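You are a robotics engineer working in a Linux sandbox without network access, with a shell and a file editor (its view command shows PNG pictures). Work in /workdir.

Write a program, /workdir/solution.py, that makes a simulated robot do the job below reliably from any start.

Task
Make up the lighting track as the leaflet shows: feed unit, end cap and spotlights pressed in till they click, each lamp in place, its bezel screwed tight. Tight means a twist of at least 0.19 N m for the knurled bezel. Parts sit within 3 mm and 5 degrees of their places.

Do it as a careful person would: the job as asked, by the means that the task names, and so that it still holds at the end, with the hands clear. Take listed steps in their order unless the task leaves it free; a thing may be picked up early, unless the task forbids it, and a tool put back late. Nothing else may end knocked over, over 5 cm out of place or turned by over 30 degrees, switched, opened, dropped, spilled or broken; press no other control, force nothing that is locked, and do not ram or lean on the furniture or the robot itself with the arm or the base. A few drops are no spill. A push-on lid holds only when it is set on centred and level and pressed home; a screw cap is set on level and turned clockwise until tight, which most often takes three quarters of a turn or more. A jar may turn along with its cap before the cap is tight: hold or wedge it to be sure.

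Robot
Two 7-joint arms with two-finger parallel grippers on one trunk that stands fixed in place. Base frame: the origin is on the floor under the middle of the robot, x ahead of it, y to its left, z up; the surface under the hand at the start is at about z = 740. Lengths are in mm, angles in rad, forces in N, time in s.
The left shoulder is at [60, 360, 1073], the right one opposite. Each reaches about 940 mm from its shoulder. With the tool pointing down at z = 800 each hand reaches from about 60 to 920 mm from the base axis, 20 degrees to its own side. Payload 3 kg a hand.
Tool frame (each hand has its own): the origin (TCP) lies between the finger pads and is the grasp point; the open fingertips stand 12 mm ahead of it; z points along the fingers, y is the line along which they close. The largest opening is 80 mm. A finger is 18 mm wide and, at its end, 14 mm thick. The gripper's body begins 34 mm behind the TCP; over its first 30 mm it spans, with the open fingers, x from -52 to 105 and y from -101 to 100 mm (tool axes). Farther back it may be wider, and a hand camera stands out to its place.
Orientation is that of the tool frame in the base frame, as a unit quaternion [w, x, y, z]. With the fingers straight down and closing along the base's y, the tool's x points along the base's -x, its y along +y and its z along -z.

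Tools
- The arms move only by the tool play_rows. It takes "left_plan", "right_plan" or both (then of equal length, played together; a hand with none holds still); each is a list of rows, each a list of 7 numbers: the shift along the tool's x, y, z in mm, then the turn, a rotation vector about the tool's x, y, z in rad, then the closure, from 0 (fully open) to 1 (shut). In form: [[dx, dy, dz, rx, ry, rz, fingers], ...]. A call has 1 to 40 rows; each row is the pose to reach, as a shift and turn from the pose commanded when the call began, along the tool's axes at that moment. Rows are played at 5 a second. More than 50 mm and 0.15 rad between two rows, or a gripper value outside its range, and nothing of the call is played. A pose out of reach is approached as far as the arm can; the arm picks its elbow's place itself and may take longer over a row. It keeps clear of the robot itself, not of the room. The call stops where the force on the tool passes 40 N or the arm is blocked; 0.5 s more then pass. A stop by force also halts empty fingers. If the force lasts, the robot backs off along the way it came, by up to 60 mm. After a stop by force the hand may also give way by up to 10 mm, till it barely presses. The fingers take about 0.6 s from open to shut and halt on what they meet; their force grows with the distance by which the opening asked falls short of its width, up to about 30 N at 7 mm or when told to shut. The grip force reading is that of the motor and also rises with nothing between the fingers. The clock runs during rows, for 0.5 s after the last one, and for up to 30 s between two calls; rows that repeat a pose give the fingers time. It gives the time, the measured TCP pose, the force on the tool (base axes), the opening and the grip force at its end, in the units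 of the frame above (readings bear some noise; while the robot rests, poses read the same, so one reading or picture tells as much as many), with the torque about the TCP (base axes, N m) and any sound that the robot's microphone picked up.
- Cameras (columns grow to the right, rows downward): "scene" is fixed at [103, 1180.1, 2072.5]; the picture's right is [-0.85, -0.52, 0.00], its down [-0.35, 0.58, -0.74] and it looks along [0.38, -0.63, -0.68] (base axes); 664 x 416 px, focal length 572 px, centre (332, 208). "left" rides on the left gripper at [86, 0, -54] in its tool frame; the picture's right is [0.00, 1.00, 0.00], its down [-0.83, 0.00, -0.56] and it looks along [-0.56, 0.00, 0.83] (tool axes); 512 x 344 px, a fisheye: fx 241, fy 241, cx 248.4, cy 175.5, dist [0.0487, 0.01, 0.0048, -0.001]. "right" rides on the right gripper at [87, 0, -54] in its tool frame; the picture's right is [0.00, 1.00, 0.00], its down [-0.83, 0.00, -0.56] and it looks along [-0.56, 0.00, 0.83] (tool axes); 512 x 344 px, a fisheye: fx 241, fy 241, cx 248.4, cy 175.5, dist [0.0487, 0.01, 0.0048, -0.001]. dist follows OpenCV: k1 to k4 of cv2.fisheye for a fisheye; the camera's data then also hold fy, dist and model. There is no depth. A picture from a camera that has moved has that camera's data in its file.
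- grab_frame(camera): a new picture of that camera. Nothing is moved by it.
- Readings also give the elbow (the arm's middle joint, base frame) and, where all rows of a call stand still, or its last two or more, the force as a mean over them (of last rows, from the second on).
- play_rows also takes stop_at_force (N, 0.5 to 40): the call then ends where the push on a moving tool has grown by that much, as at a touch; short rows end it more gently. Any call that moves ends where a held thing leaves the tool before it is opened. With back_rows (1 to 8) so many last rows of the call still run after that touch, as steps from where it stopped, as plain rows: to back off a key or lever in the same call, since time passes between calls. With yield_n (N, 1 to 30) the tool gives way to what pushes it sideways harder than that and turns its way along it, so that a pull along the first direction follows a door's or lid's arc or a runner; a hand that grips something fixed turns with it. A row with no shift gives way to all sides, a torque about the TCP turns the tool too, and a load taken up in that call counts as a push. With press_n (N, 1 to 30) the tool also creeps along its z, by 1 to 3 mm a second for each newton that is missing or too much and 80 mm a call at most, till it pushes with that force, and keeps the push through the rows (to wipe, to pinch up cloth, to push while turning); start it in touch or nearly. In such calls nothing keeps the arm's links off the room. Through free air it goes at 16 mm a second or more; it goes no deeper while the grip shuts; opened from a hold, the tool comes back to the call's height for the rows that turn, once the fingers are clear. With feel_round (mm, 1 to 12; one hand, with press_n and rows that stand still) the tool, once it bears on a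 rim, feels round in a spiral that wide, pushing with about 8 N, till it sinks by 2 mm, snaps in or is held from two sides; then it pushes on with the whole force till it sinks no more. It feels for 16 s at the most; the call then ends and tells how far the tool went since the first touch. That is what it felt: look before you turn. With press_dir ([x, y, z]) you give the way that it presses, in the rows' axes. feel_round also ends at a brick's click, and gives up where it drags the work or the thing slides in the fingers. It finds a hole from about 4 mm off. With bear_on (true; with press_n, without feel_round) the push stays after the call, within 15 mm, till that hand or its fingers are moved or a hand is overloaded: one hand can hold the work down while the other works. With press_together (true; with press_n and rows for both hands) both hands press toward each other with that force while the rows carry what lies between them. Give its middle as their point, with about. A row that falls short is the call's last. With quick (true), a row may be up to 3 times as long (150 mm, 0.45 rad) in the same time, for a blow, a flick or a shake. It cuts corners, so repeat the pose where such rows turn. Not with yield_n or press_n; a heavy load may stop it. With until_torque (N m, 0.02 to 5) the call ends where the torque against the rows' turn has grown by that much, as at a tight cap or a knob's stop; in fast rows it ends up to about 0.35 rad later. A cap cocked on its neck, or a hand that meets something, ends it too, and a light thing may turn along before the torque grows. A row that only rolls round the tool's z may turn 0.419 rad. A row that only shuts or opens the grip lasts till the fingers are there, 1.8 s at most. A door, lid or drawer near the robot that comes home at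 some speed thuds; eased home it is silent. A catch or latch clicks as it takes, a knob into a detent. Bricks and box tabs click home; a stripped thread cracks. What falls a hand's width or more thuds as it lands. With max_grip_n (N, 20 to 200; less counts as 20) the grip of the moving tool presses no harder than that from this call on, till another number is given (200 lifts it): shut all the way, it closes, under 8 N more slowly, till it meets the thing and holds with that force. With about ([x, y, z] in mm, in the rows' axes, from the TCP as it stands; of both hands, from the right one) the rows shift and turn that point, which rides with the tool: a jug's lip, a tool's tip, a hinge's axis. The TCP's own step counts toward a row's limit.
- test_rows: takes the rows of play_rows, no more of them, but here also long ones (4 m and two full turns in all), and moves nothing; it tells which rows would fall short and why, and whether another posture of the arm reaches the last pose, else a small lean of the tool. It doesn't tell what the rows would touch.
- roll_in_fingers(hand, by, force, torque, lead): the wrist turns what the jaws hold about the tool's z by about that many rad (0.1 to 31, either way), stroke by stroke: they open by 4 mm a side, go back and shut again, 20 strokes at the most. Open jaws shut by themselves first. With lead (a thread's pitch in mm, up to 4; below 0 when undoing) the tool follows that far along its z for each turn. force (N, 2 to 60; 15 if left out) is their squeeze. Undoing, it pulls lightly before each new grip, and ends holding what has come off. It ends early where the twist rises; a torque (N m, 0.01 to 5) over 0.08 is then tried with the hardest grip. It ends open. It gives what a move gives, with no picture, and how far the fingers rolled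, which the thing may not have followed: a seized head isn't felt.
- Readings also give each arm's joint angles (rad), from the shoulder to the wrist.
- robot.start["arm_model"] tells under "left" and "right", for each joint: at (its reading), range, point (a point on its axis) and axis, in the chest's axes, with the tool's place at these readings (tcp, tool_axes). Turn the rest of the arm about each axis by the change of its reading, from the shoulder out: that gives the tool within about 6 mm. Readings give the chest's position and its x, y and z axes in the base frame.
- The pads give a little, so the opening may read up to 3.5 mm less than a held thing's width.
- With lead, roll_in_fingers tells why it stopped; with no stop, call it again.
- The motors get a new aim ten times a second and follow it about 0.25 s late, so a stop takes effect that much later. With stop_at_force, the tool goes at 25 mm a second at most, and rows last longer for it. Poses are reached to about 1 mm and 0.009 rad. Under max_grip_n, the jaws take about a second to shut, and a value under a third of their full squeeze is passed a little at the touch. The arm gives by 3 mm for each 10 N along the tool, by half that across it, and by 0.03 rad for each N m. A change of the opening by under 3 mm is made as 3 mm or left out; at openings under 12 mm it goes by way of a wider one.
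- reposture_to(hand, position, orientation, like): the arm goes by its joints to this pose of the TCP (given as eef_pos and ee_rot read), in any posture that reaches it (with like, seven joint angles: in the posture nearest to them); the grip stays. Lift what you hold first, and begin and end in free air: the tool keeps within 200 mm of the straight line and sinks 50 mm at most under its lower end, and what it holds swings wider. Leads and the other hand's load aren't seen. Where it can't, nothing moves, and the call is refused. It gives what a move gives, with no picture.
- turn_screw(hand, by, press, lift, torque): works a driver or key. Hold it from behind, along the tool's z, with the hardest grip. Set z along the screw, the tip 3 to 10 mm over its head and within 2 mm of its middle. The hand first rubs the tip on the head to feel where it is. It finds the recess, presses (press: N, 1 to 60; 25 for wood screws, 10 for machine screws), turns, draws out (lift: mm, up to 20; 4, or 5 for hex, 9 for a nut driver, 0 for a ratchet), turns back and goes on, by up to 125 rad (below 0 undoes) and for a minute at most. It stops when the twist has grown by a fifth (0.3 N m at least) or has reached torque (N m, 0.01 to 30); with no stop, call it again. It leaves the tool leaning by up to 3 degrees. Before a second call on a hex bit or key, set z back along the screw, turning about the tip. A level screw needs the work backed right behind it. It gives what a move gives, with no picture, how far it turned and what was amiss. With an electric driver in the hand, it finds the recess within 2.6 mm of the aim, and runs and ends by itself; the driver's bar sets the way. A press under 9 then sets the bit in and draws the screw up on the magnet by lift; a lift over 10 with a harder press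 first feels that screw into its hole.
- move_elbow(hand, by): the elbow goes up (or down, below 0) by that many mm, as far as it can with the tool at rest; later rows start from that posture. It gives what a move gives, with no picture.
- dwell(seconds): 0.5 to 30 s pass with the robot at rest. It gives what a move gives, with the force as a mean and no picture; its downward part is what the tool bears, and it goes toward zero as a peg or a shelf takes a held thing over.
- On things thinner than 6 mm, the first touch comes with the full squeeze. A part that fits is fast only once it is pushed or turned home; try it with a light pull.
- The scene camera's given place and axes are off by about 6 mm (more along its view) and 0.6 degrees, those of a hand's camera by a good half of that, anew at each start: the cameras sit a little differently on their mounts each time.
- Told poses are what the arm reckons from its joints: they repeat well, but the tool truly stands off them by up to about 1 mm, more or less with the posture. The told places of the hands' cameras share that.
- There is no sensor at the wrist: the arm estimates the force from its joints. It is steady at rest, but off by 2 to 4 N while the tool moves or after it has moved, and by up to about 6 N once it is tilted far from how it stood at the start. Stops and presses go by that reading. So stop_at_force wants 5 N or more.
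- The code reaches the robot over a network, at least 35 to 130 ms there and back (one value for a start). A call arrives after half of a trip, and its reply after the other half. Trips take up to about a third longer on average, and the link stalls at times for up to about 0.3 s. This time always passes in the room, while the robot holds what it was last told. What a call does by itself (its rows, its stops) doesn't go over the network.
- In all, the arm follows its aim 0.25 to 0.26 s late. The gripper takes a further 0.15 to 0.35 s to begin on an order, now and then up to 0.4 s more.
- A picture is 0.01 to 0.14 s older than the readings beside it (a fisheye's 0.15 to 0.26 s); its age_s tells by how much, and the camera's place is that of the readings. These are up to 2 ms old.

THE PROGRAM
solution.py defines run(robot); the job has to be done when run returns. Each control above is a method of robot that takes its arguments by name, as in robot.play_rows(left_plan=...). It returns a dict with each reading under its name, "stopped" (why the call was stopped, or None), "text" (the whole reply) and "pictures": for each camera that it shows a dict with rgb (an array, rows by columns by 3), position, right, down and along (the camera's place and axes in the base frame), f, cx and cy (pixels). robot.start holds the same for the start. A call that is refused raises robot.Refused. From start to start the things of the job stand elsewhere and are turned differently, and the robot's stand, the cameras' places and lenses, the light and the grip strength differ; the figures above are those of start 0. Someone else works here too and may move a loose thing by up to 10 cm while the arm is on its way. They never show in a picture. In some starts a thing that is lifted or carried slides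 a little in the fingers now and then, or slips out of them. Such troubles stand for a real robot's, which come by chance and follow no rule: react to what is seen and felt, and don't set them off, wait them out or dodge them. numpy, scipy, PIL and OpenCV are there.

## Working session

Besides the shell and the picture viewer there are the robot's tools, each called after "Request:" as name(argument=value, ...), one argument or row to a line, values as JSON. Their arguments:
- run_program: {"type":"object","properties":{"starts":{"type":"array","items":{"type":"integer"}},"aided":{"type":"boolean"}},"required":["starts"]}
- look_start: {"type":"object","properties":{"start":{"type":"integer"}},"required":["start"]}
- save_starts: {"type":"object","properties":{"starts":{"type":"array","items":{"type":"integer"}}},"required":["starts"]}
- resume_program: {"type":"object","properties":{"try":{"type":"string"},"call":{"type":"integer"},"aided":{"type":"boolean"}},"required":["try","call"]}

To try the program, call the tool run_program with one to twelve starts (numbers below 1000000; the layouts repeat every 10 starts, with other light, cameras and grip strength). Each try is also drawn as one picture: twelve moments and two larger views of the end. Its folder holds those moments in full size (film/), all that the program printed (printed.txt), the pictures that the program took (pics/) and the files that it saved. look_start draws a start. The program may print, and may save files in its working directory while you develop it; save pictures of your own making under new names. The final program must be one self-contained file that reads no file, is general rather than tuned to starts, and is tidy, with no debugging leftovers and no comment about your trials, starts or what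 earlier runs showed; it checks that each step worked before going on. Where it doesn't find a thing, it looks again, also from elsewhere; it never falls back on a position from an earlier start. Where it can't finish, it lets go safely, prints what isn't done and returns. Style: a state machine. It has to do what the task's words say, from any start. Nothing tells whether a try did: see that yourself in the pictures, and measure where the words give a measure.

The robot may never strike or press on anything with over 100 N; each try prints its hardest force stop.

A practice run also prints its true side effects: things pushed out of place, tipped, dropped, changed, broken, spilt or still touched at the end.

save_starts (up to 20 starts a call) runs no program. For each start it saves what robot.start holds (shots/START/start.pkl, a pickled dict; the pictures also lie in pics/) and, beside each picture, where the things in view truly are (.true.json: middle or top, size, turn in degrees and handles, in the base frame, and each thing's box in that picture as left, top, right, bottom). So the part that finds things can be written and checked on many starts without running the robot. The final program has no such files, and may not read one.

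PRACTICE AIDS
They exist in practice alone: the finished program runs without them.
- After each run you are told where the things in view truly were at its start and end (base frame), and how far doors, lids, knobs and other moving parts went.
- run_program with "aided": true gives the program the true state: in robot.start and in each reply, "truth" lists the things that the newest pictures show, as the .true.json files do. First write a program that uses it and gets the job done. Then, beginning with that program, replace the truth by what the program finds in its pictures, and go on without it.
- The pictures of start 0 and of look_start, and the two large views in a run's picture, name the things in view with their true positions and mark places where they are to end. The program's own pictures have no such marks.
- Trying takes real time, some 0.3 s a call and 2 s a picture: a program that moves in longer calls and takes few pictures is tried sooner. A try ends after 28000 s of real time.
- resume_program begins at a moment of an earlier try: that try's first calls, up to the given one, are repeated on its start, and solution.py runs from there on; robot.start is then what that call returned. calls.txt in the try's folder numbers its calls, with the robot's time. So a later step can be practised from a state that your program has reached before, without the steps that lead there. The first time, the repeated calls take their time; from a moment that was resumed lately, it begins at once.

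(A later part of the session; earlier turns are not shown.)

```bash
cd /workdir; cat src/60_job.py; cat dev/dbg.py dev/build.py dev/log.py dev/off.py
```

```text
# ---------------------------------------------------------------------------- the job

LOOKOUTS = ((600, 130), (680, 450))     # x and distance to the arm's own side of the places to look from
SEEN = 0.56                             # the least score at which a part counts as found
MOST_SETBACKS = 10                      # for one part
PRESS_FORCE = 30.0
TIGHT = 0.45                            # N m: what is asked for, plus the noise of the reading
# How far over its seat a part can first touch something.
ENTRY = {FEED: TONGUE, BODY: TONGUE, CAP: TONGUE, LAMP: CUP_RIM - CUP_FLOOR, BEZEL: CUP_FLOOR + 32 - BEZEL_TIGHT}


class State(Enum):
    SURVEY = auto()
    CHOOSE = auto()
    SEARCH = auto()
    APPROACH = auto()
    GRIP = auto()
    CARRY = auto()
    SET_DOWN = auto()
    INSERT = auto()
    PRESS = auto()
    SCREW = auto()
    CHECK = auto()
    RECOVER = auto()
    INSPECT = auto()
    FINISH = auto()


class Job:
    """The state machine.  Each state is a method that returns the next state or raises a Setback."""

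    def __init__(self, robot):
        self.arms = [Arm(robot, "left"), Arm(robot, "right")]
        self.scene = Scene()
        self.arm = self.arms[0]         # the arm at work
        self.part = self.plan = None
        self.hold = None                # the part's pose in the tool frame while it is held
        self.last_seen = None
        self.looks = self.tries = 0

    def run(self):
        state = State.SURVEY
        while state is not State.FINISH:
            try:
                state = getattr(self, state.name.lower())()
            except Setback as setback:
                print(f"{(self.part or self.scene.track).name}: {setback}")
                (self.part or self.scene.track).setbacks += 1
                state = State.RECOVER
        self.finish()

    # -- helpers

    def go(self, arm, target):
        """Bring an arm to a pose, with the other one out of its way."""
        for other in self.arms:
            if other is not arm:
                self.park(other)
        self.arm, arm.parked = arm, False
        arm.follow(self.scene.path(arm, target, None if self.hold is None else self.part, self.hold))

    def park(self, arm):
        if not arm.parked:
            arm.follow(self.scene.path(arm, arm.home))
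            arm.parked = True

    def look_from(self, arm, tool):
        self.go(arm, tool)
        return arm.look()

    def nearest_arm(self, point):
        return min(self.arms, key=lambda arm: norm(arm.shoulder - point))

    def lookouts(self, arm):
        return [frame((x, y * np.sign(arm.shoulder[1]), 1060), DOWN) for x, y in LOOKOUTS]

    def calibrate(self, arm):
        """Learn from the track, seen from several sides, how the camera sits on the hand."""
        track = self.scene.track
        along = np.clip(apply(inv(track.pose), arm.shoulder)[0], -100, 130)
        target = apply(track.pose, (along, 0, TRACK_TOP))
        tools = [arm.aimed(target, 240, roll, lean) for roll, lean in ((0, -0.3), (1.2, 0), (0, 0.3), (-1.2, 0))]
        views = [self.look_from(arm, tool) for tool in tools if tool is not None]
        slack = (5, 5, 3, 0.004, 0.004, 0.02, 4, 4, 4, 0.012, 0.012, 0.012)
        fits = [fit_edges(views, TRACK, track.pose @ frame((0, across, 0)), slack, self.scene.things(track), (9, 6, 4, 3, 2, 2))
                for across in (-5, 0, 5)]
        pose, support, error = max(fits, key=lambda fit: fit[1])
        if len(views) < 3 or support < 0.7:
            return False
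        track.pose, arm.mount_error = pose, arm.mount_error @ error
        return True

    def find(self, part, views):
        """Look for a part all over some pictures."""
        pose, score = max((Search(view, part, self.scene.things(part)).best(upright_rests(part.shape)) for view in views),
                          key=lambda fit: fit[1])
        if score >= SEEN:
            part.pose = pose
        return score >= SEEN

    def find_again(self, part, view):
        """Look for a part where it was, then all over the picture."""
        pose, score = Search(view, part, self.scene.things(part)).judge(part.pose)
        if score >= SEEN + 0.08:
            part.pose = pose
            return True
        return self.find(part, [view])

    def held_pose(self, view):
        """The pose of the part in the fingers, as a picture shows it."""
        part, tool = self.part, view.tool
        slack = (2.5, 0.7, 2.5, 0.01, 0.04, 0 if part.shape.round else 0.05)
        pose, support, _ = fit_edges([view], part.shape, tool @ self.hold, slack, (), (6, 4, 3, 2, 2), tool[:3, :3], tool[:3, 3])
        if support < 0.45:
            raise Setback("it doesn't sit in the fingers as it did")
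        self.hold = inv(tool) @ pose
        return pose

    def holding(self):
        return self.hold is not None and abs(self.arm.opening - self.plan.width) < 6

    def tool_for(self, goal):
        """The tool pose that puts the held part at a goal, with the least turn of the hand."""
        now = self.arm.pose @ self.hold
        if self.part.shape.round:
            turned = goal[:3, :3].T @ now[:3, :3]
            goal = spun(goal, np.arctan2(turned[1, 0] - turned[0, 1], turned[0, 0] + turned[1, 1]))
        elif self.part.shape is not CAP and goal[:3, 0] @ now[:3, 0] < 0:
            goal = spun(goal, np.pi)
        return goal @ inv(self.hold)

    def let_go(self):
        self.part.pose, self.hold = self.arm.pose @ self.hold, None
        self.arm.set_opening(self.plan.width + PLAY)

    def withdraw(self):
        self.arm.move(lifted(self.arm.pose, HOVER), 20.0)

    # -- states

    def survey(self):
        """Find the track, the leaflet and the parts, and calibrate the cameras."""
        scene, track = self.scene, self.scene.track
        views = [self.look_from(arm, tool) for arm in self.arms[::-1] for tool in self.lookouts(arm)]
        pose, support = max(map(find_track, views[::2]), key=lambda fit: fit[1])
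        if support < 0.75:
            raise Setback("it can't be seen")
        track.pose = pose
        behind = apply(pose, (0, 280, 130))
        arm = self.nearest_arm(behind)
        front = self.look_from(arm, arm.aimed(behind, 420, 0, 0.6))
        pose, score = find_leaflet([front] + views[::2])
        scene.leaflet.pose = pose if score > 0.3 else None
        for part in sorted(scene.parts, key=lambda part: -part.shape.radius):
            self.find(part, views)
        standing = [part.pose for part in scene.parts if part.shape in (FEED, BODY) and part.pose is not None]
        if standing:
            corners = np.array([apply(inv(standing[0]), pose[:3, 3]) for pose in standing])
            middle = apply(standing[0], (corners.min(0) + corners.max(0)) / 2)
            scene.block.pose = frame((*middle[:2], TABLE), standing[0][:3, :3])
        if not any([self.calibrate(each) for each in sorted(self.arms, key=lambda each: each is arm)]):
            raise Setback("the cameras can't be calibrated on it")
        return State.CHOOSE

    def choose(self):
        """Pick the next part of the leaflet's present step, and plan its way."""
        scene = self.scene
        open_parts = [part for part in scene.parts if not part.done and part.setbacks < MOST_SETBACKS]
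        ready = [part for part in open_parts if part.needs.done]
        if not ready:
            return State.INSPECT
        ready = [part for part in ready if part.step == ready[0].step]
        needed = ready if ready[0].shape is not BODY else open_parts
        for self.part in needed:
            if self.part.pose is None:
                return State.SEARCH
        for self.part in needed[len(ready):]:
            if self.part.reachable_at is None or norm(self.part.reachable_at - self.part.centre()) > 10:
                self.plan = early_plan(scene, self.arms, self.part)
                if self.plan:
                    return State.APPROACH
                self.part.reachable_at = self.part.centre()
        plans = [(Planner(scene, self.arms, part, scene.things(part)).best(), part) for part in ready]
        self.plan, self.part = min(plans, key=lambda pair: pair[0].cost if pair[0] else np.inf)
        if self.plan is None:
            self.last_seen, self.part.pose = self.part.centre(), None
            raise Setback("no grasp is in reach and clear")
        return State.APPROACH

    def search(self):
        """Look for a part: first round the place where it last was, then over the whole table."""
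        part, looks = self.part, []
        if self.last_seen is not None:
            target = np.r_[self.last_seen[:2], TABLE + 20]
            arm = self.nearest_arm(target)
            looks += [(arm, arm.aimed(target, 340, roll, -0.2)) for roll in (0, 1.3, -1.3)]
        looks += [(arm, tool) for arm in self.arms for tool in self.lookouts(arm)]
        self.last_seen = None
        for arm, tool in looks:
            if tool is not None and self.find(part, [self.look_from(arm, tool)]):
                return State.CHOOSE
        part.setbacks += 2
        raise Setback("it can't be found")

    def approach(self):
        """Hover over the part and look again, for things may have been moved."""
        part, plan, scene = self.part, self.plan, self.scene
        plan.arm.set_opening(plan.width + PLAY, move=False)
        view = self.look_from(plan.arm, lifted(part.pose @ plan.grip, HOVER))
        before = part.pose
        if not self.find_again(part, view):
            self.last_seen, part.pose = part.centre(), None
            raise Setback("it isn't where it was")
        for other in scene.parts:
            if other is not part and not other.done and other.pose is not None \
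                    and norm(other.centre() - part.centre()) < 200 and view.shows(other.centre()[None], [part])[0]:
                self.find_again(other, view)
        pick = part.pose @ plan.grip
        if (norm(part.pose[:3, 3] - before[:3, 3]) < 15 and angle_between(part.pose, before) < 0.1
                and np.isfinite(plan.arm.strain(pick))
                and hand_gap(plan.arm, pick, plan.width + PLAY, scene.things(part), [scene.block]) > 2):
            self.looks = 0
            return State.GRIP
        self.looks += 1
        if self.looks % 4 == 0:
            raise Setback("its place doesn't settle")
        return State.CHOOSE

    def grip(self):
        part, plan, arm = self.part, self.plan, self.arm
        pick = part.pose @ plan.grip
        above = lifted(pick, highest(part.shape, part.pose) - lowest(fingers(0), pick) + 8)
        arm.move(above, 25.0)
        self.last_seen = part.centre()
        if arm.lower(pick, 8.0, 4.0) > 2.5:
            part.bad_grips.append(pick)
            raise Setback("the fingers met something")
        arm.set_opening(0)
        if abs(arm.opening - plan.width) > 5:
            raise Setback(f"the fingers closed to {arm.opening:.0f} mm instead of {plan.width:.0f} mm")
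        self.hold = inv(arm.pose) @ part.pose
        self.hold[1, 3] -= apply(self.hold, plan.grip[:3, 3])[1]
        self.origin, part.pose, self.tries = part.pose, None, 0
        return State.CARRY

    def carry(self):
        plan = self.plan
        height = ENTRY[self.part.shape] + 20 if plan.final else 45
        self.go(plan.arm, lifted(plan.goal @ plan.grip, height))
        if not self.holding():
            raise Setback("it has slipped out of the fingers")
        return State.INSERT if plan.final else State.SET_DOWN

    def set_down(self):
        arm = self.arm
        self.held_pose(arm.look())
        if arm.lower(lifted(self.tool_for(self.plan.goal), -3)) > 9:
            raise Setback("its stop isn't free")
        self.let_go()
        self.part.pose = self.plan.goal @ inv(self.plan.goal) @ self.part.pose
        self.part.pose = frame((*self.part.pose[:2, 3], self.plan.goal[2, 3]), self.plan.goal[:3, :3])
        self.withdraw()
        return State.CHOOSE

    def insert(self):
        """See the part and its seat in one picture, line them up and go down till it touches."""
        part, arm, host = self.part, self.arm, self.part.host
        view = arm.look()
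        held = replace(part, pose=self.held_pose(view))
        slack = (1.2, 1.2, 0.6, 0.002, 0.002, 0.003 if host.shape is TRACK else 0.02)
        pose, support, _ = fit_edges([view], host.shape, host.pose, slack, self.scene.things(host) + [held], (4, 3, 2, 2))
        self.seat = (pose if support > 0.5 else host.pose) @ frame(part.place)
        target = self.tool_for(self.seat)
        above = lifted(target, ENTRY[part.shape] + 5)
        arm.settle(above, apply(self.hold, (0, 0, part.shape.bounds.low[2])))
        arm.sounds.clear()
        if part.shape is LAMP:
            short = max(0, apply(host.pose, (0, 0, CUP_RIM))[2] + 2 - lowest(fingers(0), target))
            if arm.lower(lifted(target, short)) > 3:
                raise Setback("it doesn't go into the cup")
            self.let_go()
            return State.CHECK
        height = arm.lower(lifted(target, -3)) - 3
        if not self.holding():
            raise Setback("it has slipped out of the fingers")
        if height > (14 if part.shape is BEZEL else 4):
            raise Setback(f"it is stuck {height:.0f} mm over its seat")
        return State.SCREW if part.shape is BEZEL else State.PRESS

    def press(self):
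        """Press the part in till it clicks."""
        arm = self.arm
        for force in (26.0, 32.0):
            if not arm.sounds:
                arm.push(-22, force)
        if not arm.sounds:
            raise Setback("it doesn't click")
        self.let_go()
        return State.CHECK

    def screw(self):
        """Start the bezel on its thread, then turn it till it is tight."""
        arm, part = self.arm, self.part
        start = arm.pose
        arm.play([spun(start, 0.1 * k) for k in range(1, 13)], press_n=6)
        height = (arm.pose @ self.hold)[2, 3] - self.seat[2, 3]
        if height > THREAD_TRAVEL + 2.5:
            raise Setback("it doesn't take on the thread")
        self.let_go()
        arm.settle(frame(apply(self.seat, (0, 0, 18 + THREAD_TRAVEL)), attitude(arm.bearing(arm.pose) + arm.roll(arm.pose))))
        for _ in range(3):
            if arm.command("roll_in_fingers", hand=arm.side, by=16.0, force=30.0, torque=TIGHT, lead=THREAD_PITCH):
                break
        arm.set_opening(self.plan.width + PLAY)
        return State.CHECK

    def check(self):
        """Draw back and see that the part sits on its seat."""
        part = self.part
        self.withdraw()
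        view = self.arm.look()
        pose, support, _ = fit_edges([view], part.shape, self.tool_for_seat(), (1.5, 1.5, 1.5, 0.01, 0.01, 0 if part.shape.round else 0.02),
                                     self.scene.things(part), (5, 3, 2, 2))
        part.pose, part.done = pose, True
        return State.CHOOSE

    def tool_for_seat(self):
        return self.seat

    def recover(self):
        """Get clear after a setback, and go on from what is left."""
        arm, part = self.arm, self.part
        if part is None:
            return State.SURVEY if self.scene.track.setbacks < 3 else State.FINISH
        if part.setbacks > MOST_SETBACKS + 3:
            return State.FINISH
        if self.holding():
            self.tries += 1
            if self.tries == 3:
                self.plan = replace(self.plan, goal=self.origin, final=False)
            return State.CARRY if self.tries < 6 else State.FINISH
        if self.hold is not None:
            self.last_seen, self.hold = arm.pose[:3, 3], None
        if arm.closure > 0.9:
            arm.set_opening(self.plan.width + PLAY)
        if arm.pose[2, 3] < 950:
            self.withdraw()
        return State.CHOOSE

    def inspect(self):
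        return State.FINISH

    def finish(self):
        if self.hold is not None:
            self.let_go()
        for arm in self.arms:
            self.park(arm)
        left = [part.name for part in self.scene.parts if not part.done]
        print("Not done: " + ", ".join(left) if left else "The track is made up.")


def run(robot):
    Job(robot).run()
import pickle, time as _time, traceback
np.set_printoptions(precision=1,suppress=True,linewidth=200)
_KIND={'track feed unit':FEED,'track end cap':CAP,'spotlight body':BODY,'lamp module':LAMP,'knurled bezel':BEZEL}
_LOG={'views':[],'job':None,'truth':None,'state':'','n':0}
class _Spy:
    def __init__(s,r): s._r=r; s.start=r.start; s.Refused=r.Refused
    def __getattr__(s,name):
        f=getattr(s._r,name)
        def g(**k):
            r=f(**k); _LOG['n']+=1
            if name=='grab_frame': _LOG['truth']=r.get('truth'); _LOG['pic']=r['pictures'][k['camera']]
            else:
                h=k.get('hand') or ('left' if 'left_plan' in k else 'right')
                extra=[x[:160] for x in r['text'].split('\n') if not x.startswith(('stops so far','clock','left_','right_','chest','left j','right j'))]
                _LOG.setdefault('calls',[]).append((_LOG['n'],_LOG['state'],name,k,{a:b for a,b in r.items() if a.startswith(h) or a in('clock','stopped','heard')}))
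                opt={a:b for a,b in k.items() if 'plan' not in a and a not in('press_dir','hand')}
                if extra or opt: print(f"    #{_LOG['n']} {h[0]} {name[:4]} {list(opt.values())} z{r[h+'_eef_pos'][2]} F{r[h+'_wrist_force']} Mz{r[h+'_moment'][2]} w{r[h+'_gripper_width']} g{r[h+'_grasp_force']}",*extra,sep=' | ')
            return r
        return g
def _err(shape,T):
    L=[t for t in (_LOG['truth'] or []) if _KIND.get(t['name']) is shape]
    if not L or T is None: return ''
    c=apply(T,shape.centre); t=min(L,key=lambda t:norm(c-t['centre'])); k=1 if shape is CAP else 2
    return f"err{c-t['centre']}"+('' if shape.round else f" yaw{np.degrees(wrap(k*(np.arctan2(T[1,0],T[0,0])-np.radians(t['yaw'])))/k):.1f}")+f" tilt{np.degrees(np.arccos(min(1,T[2,2]))):.1f}/{t['tilt']}"
_look=Arm.look
def _look2(a):
    v=_look(a); j=_LOG['job']; v.n=len(_LOG['views'])
    rec=dict(_LOG['pic']); rec.update(side=a.side,tool=a.pose,opening=a.opening,mount=a.mount_error,truth=_LOG['truth'],state=_LOG['state'],call=_LOG['n'],part=j.part and j.part.name,hold=j.hold,
        poses={t.name:(t.pose,t.done) for t in j.scene.things()})
    _LOG['views'].append(1); rec['rgb']=cv2.imencode('.png',rec['rgb'])[1]; pickle.dump(rec,open(f'v{v.n:03d}.pkl','wb')); return v
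Arm.look=_look2
_fit=fit_edges
def fit_edges(views,shape,T,*a,**k):
    r=_fit(views,shape,T,*a,**k)
    import sys; who=sys._getframe(1).f_code.co_name
    if who in('held_pose','insert','check','calibrate','screw','inspect','seated_pose') and views:
        d=r[0][:3,3]-T[:3,3]
        print(f"    fit {who} v{views[0].n} q{r[1]:.2f} d{d} rot{np.degrees(turn_vector(r[0][:3,:3]@T[:3,:3].T))} "+(_err(shape,r[0]) if shape is not TRACK else f"at{r[0][:3,3]}")+(f" mount{r[2][:3,3]}{np.degrees(turn_vector(r[2][:3,:3]))}" if who=='calibrate' else ''))
    return r
_judge=Search.judge
def _judge2(s,T,*a):
    r=_judge(s,T,*a)
    import sys; f=sys._getframe(1)
    if f.f_code.co_name=='find_again' and (f.f_locals['part'] is _LOG['job'].part or r[1]<.64): print(f"    judge {f.f_locals['part'].name} v{s.view.n} q{r[1]:.2f} d{r[0][:3,3]-T[:3,3]} {_err(s.shape,r[0])}")
    return r
Search.judge=_judge2
_find=Job.find
def _find2(j,part,views):
    r=_find(j,part,views)
    if _LOG['state']!='survey' or not r: print(f"    find {part.name} v{views[0].n} {r} {part.pose[:3,3] if r else ''} {_err(part.shape,part.pose) if r else ''}")
    return r
Job.find=_find2
def _wrap(name):
    f=getattr(Job,name)
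    def g(j):
        _LOG['state']=name; P=j.plan
        if name=='approach':
            A=j.part.pose@P.grip; print(f"APPROACH {j.part.name} #{_LOG['n']} t{j.arm.reading['clock']} {P.arm.side} {'seat' if P.final else P.goal[:2,3]} at{j.part.pose[:3,3]} c{P.cost:.2f} z{P.grip[2,3]:.0f} w{P.width} tilt{tilt_of(A):.2f} roll{P.arm.roll(A):.1f}")
        elif name not in('choose',): print(f"  {name} #{_LOG['n']}")
        r=f(j)
        if name=='grip': print(f"    width {j.arm.opening} force {j.arm.read('grasp_force')} hold{j.hold[:3,3]}")
        return r
    setattr(Job,name,g)
for _s in State: _wrap(_s.name.lower())
def run(robot):
    t0=_time.time(); j=Job(_Spy(robot)); _LOG['job']=j; 
    try: j.run()
    finally: pickle.dump(_LOG['calls'],open('calls.pkl','wb'))
    print('real',round(_time.time()-t0),'cpu',round(_time.process_time()),'pictures',len(_LOG['views']))
import sys,glob
# build.py [extra files...]  -> solution.py
core=''.join(open(f).read().rstrip('\n')+'\n\n\n' for f in sorted(glob.glob('/workdir/src/[1-9]*.py'))).rstrip('\n')+'\n'
open('/workdir/solution.py','w').write(core+''.join('\n\n'+open(f).read() for f in sys.argv[1:]))
import sys,re
for l in open(sys.argv[1]):
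    l=re.sub(r' \| stops so far: [^|\n]*','',l.rstrip())
    if re.search(r'play \[\] [^|]*$',l): continue
    l=re.sub(r'stopped in row (\d+) \(\w+ hand\): the force on the tool changed by.*',r'TOUCH \1',l)
    print(l[:190])
import sys,glob,json,pickle,time,os
for f in sorted(glob.glob('/workdir/src/[1-8]*.py')): exec(compile(open(f).read(),f,'exec'))
sys.path.insert(0,'/workdir/dev'); from mont import mont
np.set_printoptions(precision=2,suppress=True,linewidth=170)
class FakeArm:
    def __init__(s,h): s.side=h; s.mount_error=np.eye(4)
def mkview(p,h,read,arm=None):
    a=arm or FakeArm(h); q=read[h+'_ee_rot']; a.pose=frame(read[h+'_eef_pos'],Rotation.from_quat([*q[1:],q[0]]).as_matrix()); a.opening=read[h+'_gripper_width']
    return View(p,a)
def loadv(f,h,arm=None):
    p=pickle.load(open(f,'rb')); return mkview(p,h,p['read'],arm)
def draw(view,items,sc=2):
    im=cv2.resize(np.clip(view.rgb[...,::-1],0,255).astype(np.uint8),None,fx=sc,fy=sc,interpolation=cv2.INTER_CUBIC)
    for shape,T in items:
        px=view.edges_of(shape,T,())[1] if shape.lines else view.project(apply(T,shape.skin))
        for q in px: cv2.circle(im,tuple(int(a) for a in np.round(q*sc+(sc-1)/2)),1,(0,255,0),-1)
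    return np.ascontiguousarray(im[::-1,::-1])
KIND={'track feed unit':FEED,'track end cap':CAP,'spotlight body':BODY,'lamp module':LAMP,'knurled bezel':BEZEL}
def yawof(T): return np.degrees(np.arctan2(T[1,0],T[0,0]))
def rec(run,n):
    "recorded view -> (view, record, things)"
    r=pickle.load(open(f'/workdir/runs/{run}/v{n:03d}.pkl','rb')); r['rgb']=cv2.imdecode(r['rgb'],1)
    a=FakeArm(r['side']); a.pose=r['tool']; a.opening=r['opening']; a.mount_error=r['mount']
    S=Scene()
    for t in [S.track,S.leaflet,S.block]+S.parts:
        if t.name in r['poses']: t.pose,t.done=r['poses'][t.name]
    r['P']=next((p for p in S.parts if p.name==r['part']),None)
    return View(r,a),r,S
def crop(view,im,point,w,h,sc):
    c=view.project(np.array(point,float))*sc; c=np.array(im.shape[1::-1])-c
    return cv2.getRectSubPix(im,(w,h),tuple(map(float,c)))
```

```bash
cd /workdir; ls runs/014_start20 | head -20; python3 dev/log.py runs/014_start20/printed.txt | head -90
```

```text
calls.pkl
calls.txt
film
film.png
pics
printed.txt
solution.py
v000.pkl
v001.pkl
v002.pkl
v003.pkl
v004.pkl
v005.pkl
v006.pkl
v007.pkl
v008.pkl
v009.pkl
v010.pkl
v011.pkl
v012.pkl
  survey #0
    fit calibrate v5 q0.62 d[4.2 4.  2. ] rot[-0.3 -0.1 -0.6] at[720.6 152.5 742.3] mount[ 9.3  8.1 -5.6][ 0.9 -1.  -0.2]
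    fit calibrate v5 q0.94 d[ 3.6  0.9 -0. ] rot[ 0.   0.  -0.3] at[725.  149.3 740.2] mount[0.5 0.3 1.8][-0.2 -0.1  0.3]
    fit calibrate v5 q0.94 d[-1.3  0.9 -0. ] rot[ 0.   0.  -0.3] at[725.1 149.3 740.2] mount[0.5 0.3 1.8][-0.2 -0.1  0.4]
    fit calibrate v9 q0.94 d[ 4.1  0.  -1.1] rot[-0.1  0.   0.7] at[724.1 149.4 739.1] mount[-1.9  0.  -2. ][-0.4  0.1 -0.3]
    fit calibrate v9 q0.94 d[-0.9  0.1 -1.1] rot[-0.1  0.   0.7] at[724.1 149.4 739.1] mount[-1.9  0.  -2. ][-0.4  0.1 -0.3]
    fit calibrate v9 q0.66 d[-1.3  4.7 -2.6] rot[-0.5  0.1 -0.4] at[728.7 154.  737.6] mount[9.5 3.9 3.3][ 0.  -1.2  0.1]
APPROACH feed unit #30 t92.6 left seat at[807.6 387.8 761.8] c0.47 z42 w19.0 tilt0.00 roll0.7
    judge feed unit v13 q0.85 d[ 7.   1.1 -0.6] err[-0.5 -0.1 -0.8] yaw-0.5 tilt0.0/0
    judge black spotlight v13 q0.63 d[ 2.5  1.7 -0.4] err[ 0.2  1.3 -0.5] yaw-0.8 tilt0.0/0
    find black spotlight v13 True [901.1 485.2 761.7] err[ 0.1  1.2 -0.3] yaw-0.9 tilt0.0/0
  grip #33
    #35 l play [8.0] z804.6 F[1.4, -0.7, 4.8] Mz-0.05 w34.5 g0.1
    width 18.9 force 30.1 hold[ 0.6  0.1 43.5]
  carry #36
  insert #37
    fit held_pose v14 q0.33 d[ 0.6 -0.  -1. ] rot[ 0.  -0.3  2.1] err[ 0.3 -0.4 -2.1] yaw-16.1 tilt0.6/0
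feed unit: it doesn't sit in the fingers as it did
  recover #38
  carry #38
  insert #39
    fit held_pose v15 q0.37 d[ 0.5  0.2 -1.2] rot[ 0.6 -0.8  1.2] err[ 0.1 -0.3 -2.4] yaw-17.0 tilt0.7/0
feed unit: it doesn't sit in the fingers as it did
  recover #40
  carry #40
  insert #41
    fit held_pose v16 q0.41 d[-0.  -0.3 -0.7] rot[ 0.8 -0.9  0.2] err[-0.4 -1.  -1.4] yaw-17.5 tilt1.3/0
feed unit: it doesn't sit in the fingers as it did
  recover #42
  carry #42
  set_down #43
    fit held_pose v17 q0.29 d[ 1.   0.2 -0.7] rot[ 0.9 -1.2 -1. ] err[-0.1 -0.7 -1.9] yaw-18.7 tilt1.5/0
feed unit: it doesn't sit in the fingers as it did
  recover #44
  carry #44
  set_down #45
    fit held_pose v18 q0.30 d[ 0.2  0.4 -1.2] rot[ 1.1 -1.1  0. ] err[-0.8 -0.5 -2.2] yaw-17.6 tilt1.5/0
feed unit: it doesn't sit in the fingers as it did
  recover #46
  carry #46
  set_down #47
    fit held_pose v19 q0.29 d[ 0.9  1.5 -1.3] rot[ 1.2 -1.2 -1. ] err[ 0.6  0.5 -2.4] yaw-18.7 tilt1.6/0
feed unit: it doesn't sit in the fingers as it did
  recover #48
  finish #48
Not done: feed unit, end cap, black spotlight, white spotlight, gold spotlight, orange lamp, pink lamp, green lamp, black bezel, white bezel, gold bezel
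real 176 cpu 26 pictures 20
```

```bash
cd /workdir; python3 dev/log.py runs/014_start26/printed.txt | head -150
```

```text
  survey #0
    fit calibrate v5 q0.94 d[6.7 5.8 3.9] rot[-0.1 -0.1 -0.3] at[725.3 350.7 739.2] mount[-0.8  2.2  2.8][0.  0.3 0.1]
    fit calibrate v5 q0.94 d[1.9 5.7 4. ] rot[-0.1 -0.1 -0.4] at[725.5 350.7 739.2] mount[-0.6  2.2  2.8][0.  0.2 0.2]
    fit calibrate v5 q0.94 d[-2.9  5.7  4. ] rot[-0.1 -0.1 -0.5] at[725.7 350.7 739.3] mount[-0.4  2.3  2.8][0.  0.2 0.2]
    fit calibrate v9 q0.93 d[ 5.  -0.4  0.9] rot[-0.  -0.   0.2] at[725.5 350.3 740.1] mount[ 4.7  3.3 -2.2][-0.1  0.   0.1]
    fit calibrate v9 q0.93 d[ 0.  -0.4  0.9] rot[-0.  -0.   0.2] at[725.5 350.3 740.1] mount[ 4.7  3.3 -2.2][-0.   0.   0.1]
    fit calibrate v9 q0.65 d[ -0.8  -4.6 -16.1] rot[ 0.1 -0.  -0.2] at[729.7 346.1 723.2] mount[-0.6 -6.5 10.8][0.1 0.  0.5]
APPROACH feed unit #30 t91.0 left [500. 420.] at[565.3 590.7 762. ] c3.18 z42 w19.0 tilt0.16 roll-0.2
    judge feed unit v13 q0.84 d[ 3.4  7.4 -0.5] err[ 1.8  1.1 -0.5] yaw-0.5 tilt0.0/0
    judge white spotlight v13 q0.61 d[3.8 9.  0.2] err[ 1.8  1.2 -0.5] yaw0.1 tilt0.0/0
    find white spotlight v13 True [621.2 678.8 762.1] err[1.2 0.8 0.1] yaw0.0 tilt0.0/0
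  grip #32
    #34 l play [8.0] z805.7 F[-1.4, 0.8, 0.1] Mz0.1 w34.6 g0.1 | TOUCH 8
    #35 l play [8.0] z805.7 F[-1.3, 0.7, 0.3] Mz0.07 w34.6 g0.0 | TOUCH 2
feed unit: the fingers met something
  recover #35
APPROACH feed unit #36 t114.5 left seat at[568.8 598.1 761.5] c3.07 z42 w19.0 tilt0.16 roll-1.7
    judge feed unit v14 q0.89 d[-1.  -0.8 -0.1] err[ 0.7 -0.8 -0.6] yaw0.1 tilt0.0/0
APPROACH feed unit #38 t126.5 left [540. 380.] at[567.7 597.2 761.4] c3.45 z42 w19.0 tilt0.24 roll-3.4
    judge feed unit v15 q0.86 d[-0.7  0.5 -0.1] err[ 0.  -0.2 -0.7] yaw-0.3 tilt0.0/0
  grip #40
    #42 l play [8.0] z805.9 F[-1.3, 0.1, 6.3] Mz0.16 w34.6 g0.1
feed unit: the fingers met something
  recover #42
APPROACH feed unit #43 t146.2 left seat at[567.  597.8 761.3] c3.02 z42 w19.0 tilt0.16 roll-1.7
    judge feed unit v16 q0.90 d[ 1.5 -0.8 -0.1] err[ 0.6 -1.  -0.8] yaw0.4 tilt0.0/0
APPROACH feed unit #45 t158.2 left [540. 380.] at[568.6 597.  761.2] c3.75 z42 w19.0 tilt0.08 roll-0.2
    judge feed unit v17 q0.85 d[ 1.   1.7 -0.1] err[ 1.5  0.7 -0.9] yaw-0.4 tilt0.0/0
    judge white spotlight v17 q0.59 d[1.1 1.  0.2] err[ 1.4  1.1 -0. ] yaw-0.4 tilt0.0/0
    find white spotlight v17 True [621.1 679.  762.2] err[1.1 1.  0.2] yaw-0.3 tilt0.0/0
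  grip #47
    #49 l play [8.0] z805.2 F[-2.7, 1.2, 6.1] Mz0.13 w34.6 g0.0
feed unit: the fingers met something
  recover #49
APPROACH feed unit #50 t175.7 left seat at[569.5 598.7 761.1] c3.01 z42 w19.0 tilt0.16 roll-1.7
    judge feed unit v18 q0.89 d[-0.6 -1.5 -0. ] err[ 0.9 -0.8 -0.9] yaw-0.1 tilt0.0/0
APPROACH feed unit #52 t185.9 left [540. 380.] at[568.9 597.2 761.1] c4.07 z42 w19.0 tilt0.39 roll0.0
    judge feed unit v19 q0.83 d[1.1 2.2 0.1] err[ 2.   1.3 -0.8] yaw-0.7 tilt0.0/0
    judge white spotlight v19 q0.58 d[0.7 1.1 0.2] err[1.1 1.  0.2] yaw-0.0 tilt0.0/0
    find white spotlight v19 False
  grip #54
    #56 l play [8.0] z806.8 F[-0.9, 0.5, 1.7] Mz0.16 w34.6 g0.1 | TOUCH 9
    #57 l play [8.0] z806.8 F[0.4, 0.0, 1.2] Mz0.21 w34.6 g0.0 | TOUCH 3
feed unit: the fingers met something
  recover #57
APPROACH feed unit #58 t207.8 left seat at[570.  599.3 761.2] c3.05 z42 w19.0 tilt0.16 roll-1.7
    judge feed unit v20 q0.89 d[-0.7 -1.9  0. ] err[ 0.2 -0.6 -0.8] yaw0.2 tilt0.0/0
APPROACH feed unit #60 t219.3 left [540. 380.] at[569.2 597.4 761.2] c4.16 z42 w19.0 tilt0.24 roll-3.4
    judge feed unit v21 q0.87 d[-1.   1.  -0.1] err[-0.8  0.4 -0.9] yaw-0.2 tilt0.0/0
  grip #62
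    #64 l play [8.0] z806.3 F[-1.2, 2.2, 2.3] Mz-0.02 w34.6 g0.0 | TOUCH 8
    #65 l play [8.0] z806.3 F[-0.6, 1.6, 2.0] Mz0.04 w34.6 g0.2 | TOUCH 2
feed unit: the fingers met something
  recover #65
APPROACH feed unit #66 t239.0 left [540. 380.] at[568.2 598.4 761.1] c4.16 z42 w19.0 tilt0.47 roll-0.5
    judge feed unit v22 q0.80 d[ 2.1 -0.3  0.6] err[ 1.4  0.1 -0.3] yaw-0.4 tilt0.0/0
    judge black spotlight v22 q0.64 d[2.9 0.8 0.3] err[ 4.9  0.4 -1. ] yaw-2.3 tilt0.0/0
    find black spotlight v22 True [695.5 631.4 761.7] err[ 3.5  0.4 -0.3] yaw-1.6 tilt0.0/0
  grip #69
    #71 l play [8.0] z807.1 F[-2.1, 0.3, 0.5] Mz0.1 w34.6 g0.3 | TOUCH 9
    #72 l play [8.0] z807.1 F[-1.8, 0.2, 0.1] Mz0.11 w34.6 g0.1 | TOUCH 2
feed unit: the fingers met something
  recover #72
APPROACH feed unit #73 t262.2 left [540. 380.] at[570.4 598.1 761.7] c4.35 z42 w19.0 tilt0.08 roll-0.2
    judge feed unit v23 q0.86 d[-0.2  0.5 -0.2] err[ 1.2  0.6 -0.5] yaw-0.4 tilt0.0/0
    judge white spotlight v23 q0.59 d[-0.8 -0.1  0.1] err[0.8 0.7 0.6] yaw-0.6 tilt0.0/0
    find white spotlight v23 True [621.2 679.  762.2] err[1.2 1.  0.2] yaw-0.4 tilt0.0/0
  grip #75
    #77 l play [8.0] z805.1 F[1.9, -0.3, 4.3] Mz0.04 w34.6 g0.1
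    width 18.6 force 43.8 hold[ 3.7 -0.  43.6]
  carry #78
    #80 l play [] z875.3 F[0.2, 1.7, 2.2] Mz0.15 w0.0 g34.1 | heard: thud | stopped in row 15 (left hand): the held thing left the tool; the commanded pose is now the measured one
feed unit: the left arm was stopped (stopped in row 15 (left hand): the held thing left the tool; the commanded pose is now the measured one)
  recover #80
  search #82
    find feed unit v24 False
    find feed unit v25 False
    find feed unit v26 False
    find feed unit v27 False
    find feed unit v28 True [1103.3 -133.8  762.1] err[ 508.3 -530.8   20.1] yaw27.3 tilt0.0/90
feed unit: no grasp is in reach and clear
  recover #94
  search #94
    find feed unit v29 False
    find feed unit v30 False
    find feed unit v31 True [1119.8 -130.7  762. ] err[ 524.8 -527.7   20. ] yaw53.3 tilt0.0/90
feed unit: no grasp is in reach and clear
  recover #102
  search #103
    find feed unit v32 False
    find feed unit v33 False
    find feed unit v34 True [1114.6 -128.3  762.1] err[ 519.6 -525.3   20.1] yaw53.1 tilt0.0/90
feed unit: no grasp is in reach and clear
  recover #110
APPROACH end cap #111 t379.9 left seat at[673.6 129.1 755. ] c0.10 z14 w30.6 tilt0.00 roll0.7
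    judge end cap v35 q0.87 d[ 1.9  2.3 -0.2] err[ 1.   0.7 -0.4] yaw0.0 tilt0.0/0
  grip #114
    #116 l play [8.0] z768.7 F[-0.9, -0.1, 1.5] Mz0.1 w47.1 g0.0
    width 30.0 force 44.1 hold[ 0.3  4.1 14. ]
  carry #117
  insert #118
    fit held_pose v36 q0.72 d[-0.1  0.4 -0.8] rot[-0.1 -0.9 -0.7] err[ 0.6  0.1 -0.8] yaw-1.4 tilt1.0/0
    fit insert v36 q0.92 d[ 0.1  0.1 -0.4] rot[-0. -0.  0.] at[725.6 350.5 739.7]
    #121 l play [6.0] z790.2 F[-0.2, 1.6, 5.0] Mz0.16 w30.0 g44.0
  press #121
    #122 l play [26.0] z789.1 F[-3.2, 2.0, 3.3] Mz0.27 w30.0 g43.2 | heard: snap | TOUCH 10
  check #123
    fit check v37 q0.95 d[ 0.1  0.3 -1.7] rot[-0.2  0.1  0.5] err[ 0.5  0.8 -0.7] yaw-0.5 tilt0.3/0
APPROACH gold bezel #125 t409.4 left [540. 240.] at[899.9 194.3 740. ] c3.44 z23 w56.0 tilt0.39 roll-0.1
    judge gold bezel v38 q0.92 d[ 4.8  3.8 -0.1] err[0.7 1.1 0.2] tilt0.0/0
  grip #127
    #129 l play [8.0] z763.3 F[-1.0, 0.7, 0.2] Mz0.09 w71.8 g0.0
    width 54.3 force 44.3 hold[ 4.5  0.  23.5]
  carry #130
  set_down #131
    fit held_pose v39 q0.91 d[1.1 0.6 0.7] rot[-0.2  0.1 -0.1] err[0.3 0.2 0.2] tilt0.3/0
    #133 l play [6.0] z763.1 F[-1.4, -0.1, 1.3] Mz0.17 w54.0 g41.9 | TOUCH 24
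    #134 l play [6.0] z763.0 F[-1.8, 0.3, 3.1] Mz0.15 w54.0 g41.5 | TOUCH 3
APPROACH black spotlight #136 t449.7 left seat at[695.  631.7 761.7] c0.09 z81 w52.0 tilt0.00 roll-0.1
    judge black spotlight v40 q0.77 d[-2.5 -0.3 -0.6] err[ 0.5  0.3 -0.9] yaw0.4 tilt0.0/0
  grip #138
    #140 l play [8.0] z842.6 F[0.2, -0.7, 1.1] Mz0.1 w68.0 g0.1
    width 51.3 force 43.6 hold[ 0.1 -0.3 81.5]
  carry #141
    #142 l play [] z972.8 F[-0.6, -0.3, 0.7] Mz0.13 w0.0 g21.9 | heard: thud | stopped in row 9 (left hand): the held thing left the tool; the commanded pose is now the measured one
black spotlight: the left arm was stopped (stopped in row 9 (left hand): the held thing left the tool; the commanded pose is now the measured one)
  recover #142
  search #143
    find black spotlight v41 False
    find black spotlight v42 False
    find black spotlight v43 False
    find black spotlight v44 False
    find black spotlight v45 False
    find black spotlight v46 False
    find black spotlight v47 False
black spotlight: it can't be found
  recover #159
  search #159
    find black spotlight v48 False
    find black spotlight v49 False
    find black spotlight v50 False
    find black spotlight v51 False
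black spotlight: it can't be found
  recover #169
  search #169
    find black spotlight v52 False
    find black spotlight v53 False
    find black spotlight v54 False
    find black spotlight v55 False
black spotlight: it can't be found
```

```bash
cd /workdir; python3 dev/log.py runs/014_start28/printed.txt | head -80
```

```text
  survey #0
    fit calibrate v5 q0.54 d[2.1 3.7 7.7] rot[-0.1 -0.  -0.8] at[714.4 146.8 753. ] mount[  5.9   2.7 -17.3][ 0.  -0.5  0.6]
    fit calibrate v5 q0.91 d[ 7.6  7.  -6.3] rot[ 0. -0. -0.] at[724.9 150.  738.9] mount[ 0.1 -1.8  0.8][-0.2  0.1  0.2]
    fit calibrate v5 q0.91 d[ 2.7  7.  -6.3] rot[ 0.  -0.  -0.1] at[724.9 150.  739. ] mount[ 0.2 -1.8  0.7][-0.1  0.1  0.2]
    fit calibrate v9 q0.93 d[ 5.3 -0.3  0.4] rot[ 0.1 -0.1  0.3] at[725.2 149.7 739.4] mount[3.1 2.5 9.1][-0.   0.5 -0.1]
    fit calibrate v9 q0.93 d[ 0.3 -0.3  0.5] rot[ 0.1 -0.1  0.3] at[725.3 149.7 739.4] mount[3.1 2.5 9.1][-0.   0.5 -0.2]
    fit calibrate v9 q0.52 d[-4.7 -5.7  8.7] rot[-0.  -0.2 -2. ] at[725.2 144.4 747.6] mount[6.9 3.7 0.7][-0.5 -1.9  1.1]
APPROACH feed unit #30 t92.3 left seat at[721.6 404.3 762. ] c0.61 z42 w19.0 tilt0.08 roll0.3
    judge feed unit v13 q0.84 d[ 6.1  6.8 -0.5] err[ 0.6  0.2 -0.4] yaw-0.2 tilt0.0/0
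    judge white spotlight v13 q0.57 d[4.8 5.4 0.2] err[ 0.6 -0.1  0.5] yaw0.1 tilt0.0/0
    find white spotlight v13 True [761.8 501.3 762.2] err[0.8 0.3 0.2] yaw0.1 tilt0.0/0
  grip #32
    #34 l play [8.0] z805.7 F[-0.2, 0.0, 1.0] Mz0.21 w35.0 g0.0 | TOUCH 8
    #35 l play [8.0] z805.7 F[-0.1, 1.2, 4.9] Mz0.19 w35.0 g0.1
feed unit: the fingers met something
  recover #35
APPROACH feed unit #36 t106.8 left seat at[727.6 411.2 761.6] c1.40 z42 w19.0 tilt0.24 roll-2.8
    judge feed unit v14 q0.86 d[-0.9 -0.7 -0.2] err[-0.2 -0.5 -0.7] yaw-0.1 tilt0.0/0
  grip #39
    #41 l play [8.0] z806.8 F[-0.1, 1.0, 1.5] Mz-0.02 w35.0 g0.0 | TOUCH 9
    #42 l play [8.0] z806.8 F[0.1, 0.6, 0.7] Mz0.0 w35.0 g0.0 | TOUCH 2
feed unit: the fingers met something
  recover #42
APPROACH feed unit #43 t124.9 left seat at[726.8 410.5 761.3] c1.33 z42 w19.0 tilt0.08 roll0.3
    judge feed unit v15 q0.84 d[ 2.   0.5 -0.2] err[ 0.7 -0.  -0.9] yaw-0.3 tilt0.0/0
    judge white spotlight v15 q0.57 d[1.  1.3 0.3] err[ 1.2  0.6 -0.2] yaw0.3 tilt0.0/0
    find white spotlight v15 True [761.9 501.3 762.2] err[0.9 0.3 0.2] yaw0.3 tilt0.0/0
  grip #46
    #48 l play [8.0] z805.6 F[-0.2, 1.4, 2.3] Mz0.25 w35.0 g0.0 | TOUCH 8
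    #49 l play [8.0] z805.6 F[-0.5, 0.9, 2.6] Mz0.25 w35.0 g0.0 | TOUCH 2
feed unit: the fingers met something
  recover #49
APPROACH feed unit #50 t143.7 left seat at[728.7 411.  761.1] c1.47 z42 w19.0 tilt0.39 roll0.1
    judge feed unit v16 q0.83 d[ 0.3 -0.7  0.4] err[ 1.1 -0.7 -0.5] yaw-0.2 tilt0.0/0
    judge black spotlight v16 q0.63 d[ 0.8 -0.  -0.3] err[ 2.5  0.6 -0.6] yaw-1.1 tilt0.0/0
    find black spotlight v16 True [844.3 470.6 761.5] err[ 2.3  0.6 -0.5] yaw-1.2 tilt0.0/0
  grip #52
    #54 l play [8.0] z807.6 F[0.4, -0.5, 0.6] Mz0.12 w35.0 g0.1 | TOUCH 9
    #55 l play [8.0] z807.6 F[-0.6, -0.3, -0.1] Mz0.09 w35.0 g0.0 | TOUCH 3
feed unit: the fingers met something
  recover #55
APPROACH feed unit #56 t154.7 left seat at[729.1 410.3 761.5] c1.71 z42 w19.0 tilt0.39 roll0.6
    judge feed unit v17 q0.83 d[0.4 1.  0.1] err[ 1.5  0.3 -0.4] yaw-0.4 tilt0.0/0
    judge white spotlight v17 q0.51 d[-0.6 -0.8  0.5] err[ 0.9 -0.8  0.5] yaw0.3 tilt0.0/0
    find white spotlight v17 False
  grip #58
    #60 l play [8.0] z807.4 F[0.3, 0.6, 1.6] Mz0.27 w35.0 g0.0 | TOUCH 9
    #61 l play [8.0] z807.4 F[0.2, 1.2, 1.5] Mz0.22 w35.0 g0.1 | TOUCH 3
feed unit: the fingers met something
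  recover #61
APPROACH feed unit #62 t167.2 left seat at[729.5 411.3 761.6] c2.03 z42 w19.0 tilt0.08 roll0.3
    judge feed unit v18 q0.86 d[ 0.2  0.3 -0.3] err[ 1.6  0.6 -0.8] yaw-0.2 tilt0.0/0
    judge white spotlight v18 q0.58 d[-0.1  0.6  0.2] err[1.3 0.6 0.3] yaw0.4 tilt0.0/0
    find white spotlight v18 True [762.3 501.5 762.3] err[1.3 0.5 0.3] yaw0.5 tilt0.0/0
  grip #64
    #66 l play [8.0] z805.5 F[-0.8, 0.3, 0.5] Mz0.31 w35.0 g0.1 | TOUCH 8
    #67 l play [8.0] z805.5 F[-2.2, 0.2, 6.8] Mz0.29 w35.0 g0.1
feed unit: the fingers met something
  recover #67
APPROACH feed unit #68 t178.8 left seat at[729.6 411.6 761.2] c2.09 z42 w19.0 tilt0.24 roll-2.7
    judge feed unit v19 q0.84 d[-3.4 -1.2 -0.2] err[-0.8 -0.6 -1. ] yaw-0.3 tilt0.0/0
  grip #71
    #73 l play [8.0] z806.8 F[0.2, 0.1, 0.9] Mz0.19 w35.0 g0.1 | TOUCH 9
    #74 l play [8.0] z806.5 F[-0.4, 0.8, 7.1] Mz0.14 w34.6 g0.0
feed unit: the fingers met something
  recover #74
APPROACH feed unit #75 t196.6 left seat at[726.2 410.4 761. ] c2.17 z42 w19.0 tilt0.39 roll0.1
    judge feed unit v20 q0.80 d[ 2.5 -0.3  0.4] err[ 0.8 -0.9 -0.5] yaw-0.7 tilt0.0/0
    judge black spotlight v20 q0.62 d[ 0.2 -1.  -0.3] err[ 2.8  0.3 -0.6] yaw-1.0 tilt0.0/0
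    find black spotlight v20 True [844.6 470.2 761.5] err[ 2.6  0.2 -0.5] yaw-0.9 tilt0.0/0
  grip #78
    #80 l play [8.0] z807.3 F[0.0, 1.0, 6.9] Mz0.14 w35.0 g0.2
feed unit: the fingers met something
  recover #80
APPROACH feed unit #81 t213.2 left seat at[728.8 410.1 761.5] c2.26 z42 w19.0 tilt0.47 roll-3.1
    judge feed unit v21 q0.81 d[-2.1  0.9 -0.3] err[-0.3  0.  -0.8] yaw-0.5 tilt0.0/0
    judge black spotlight v21 q0.54 d[-2.5 -0.4 -0.8] err[ 0.1 -0.1 -1.3] yaw-1.4 tilt0.0/0
    find black spotlight v21 False
  grip #84
    #86 l play [8.0] z807.7 F[0.4, 0.4, -0.1] Mz0.15 w35.0 g0.1 | TOUCH 9Traceback (most recent call last):
  File "/workdir/dev/log.py", line 6, in <module>
    print(l[:190])
    ~~~~~^^^^^^^^^
BrokenPipeError: [Errno 32] Broken pipe
```

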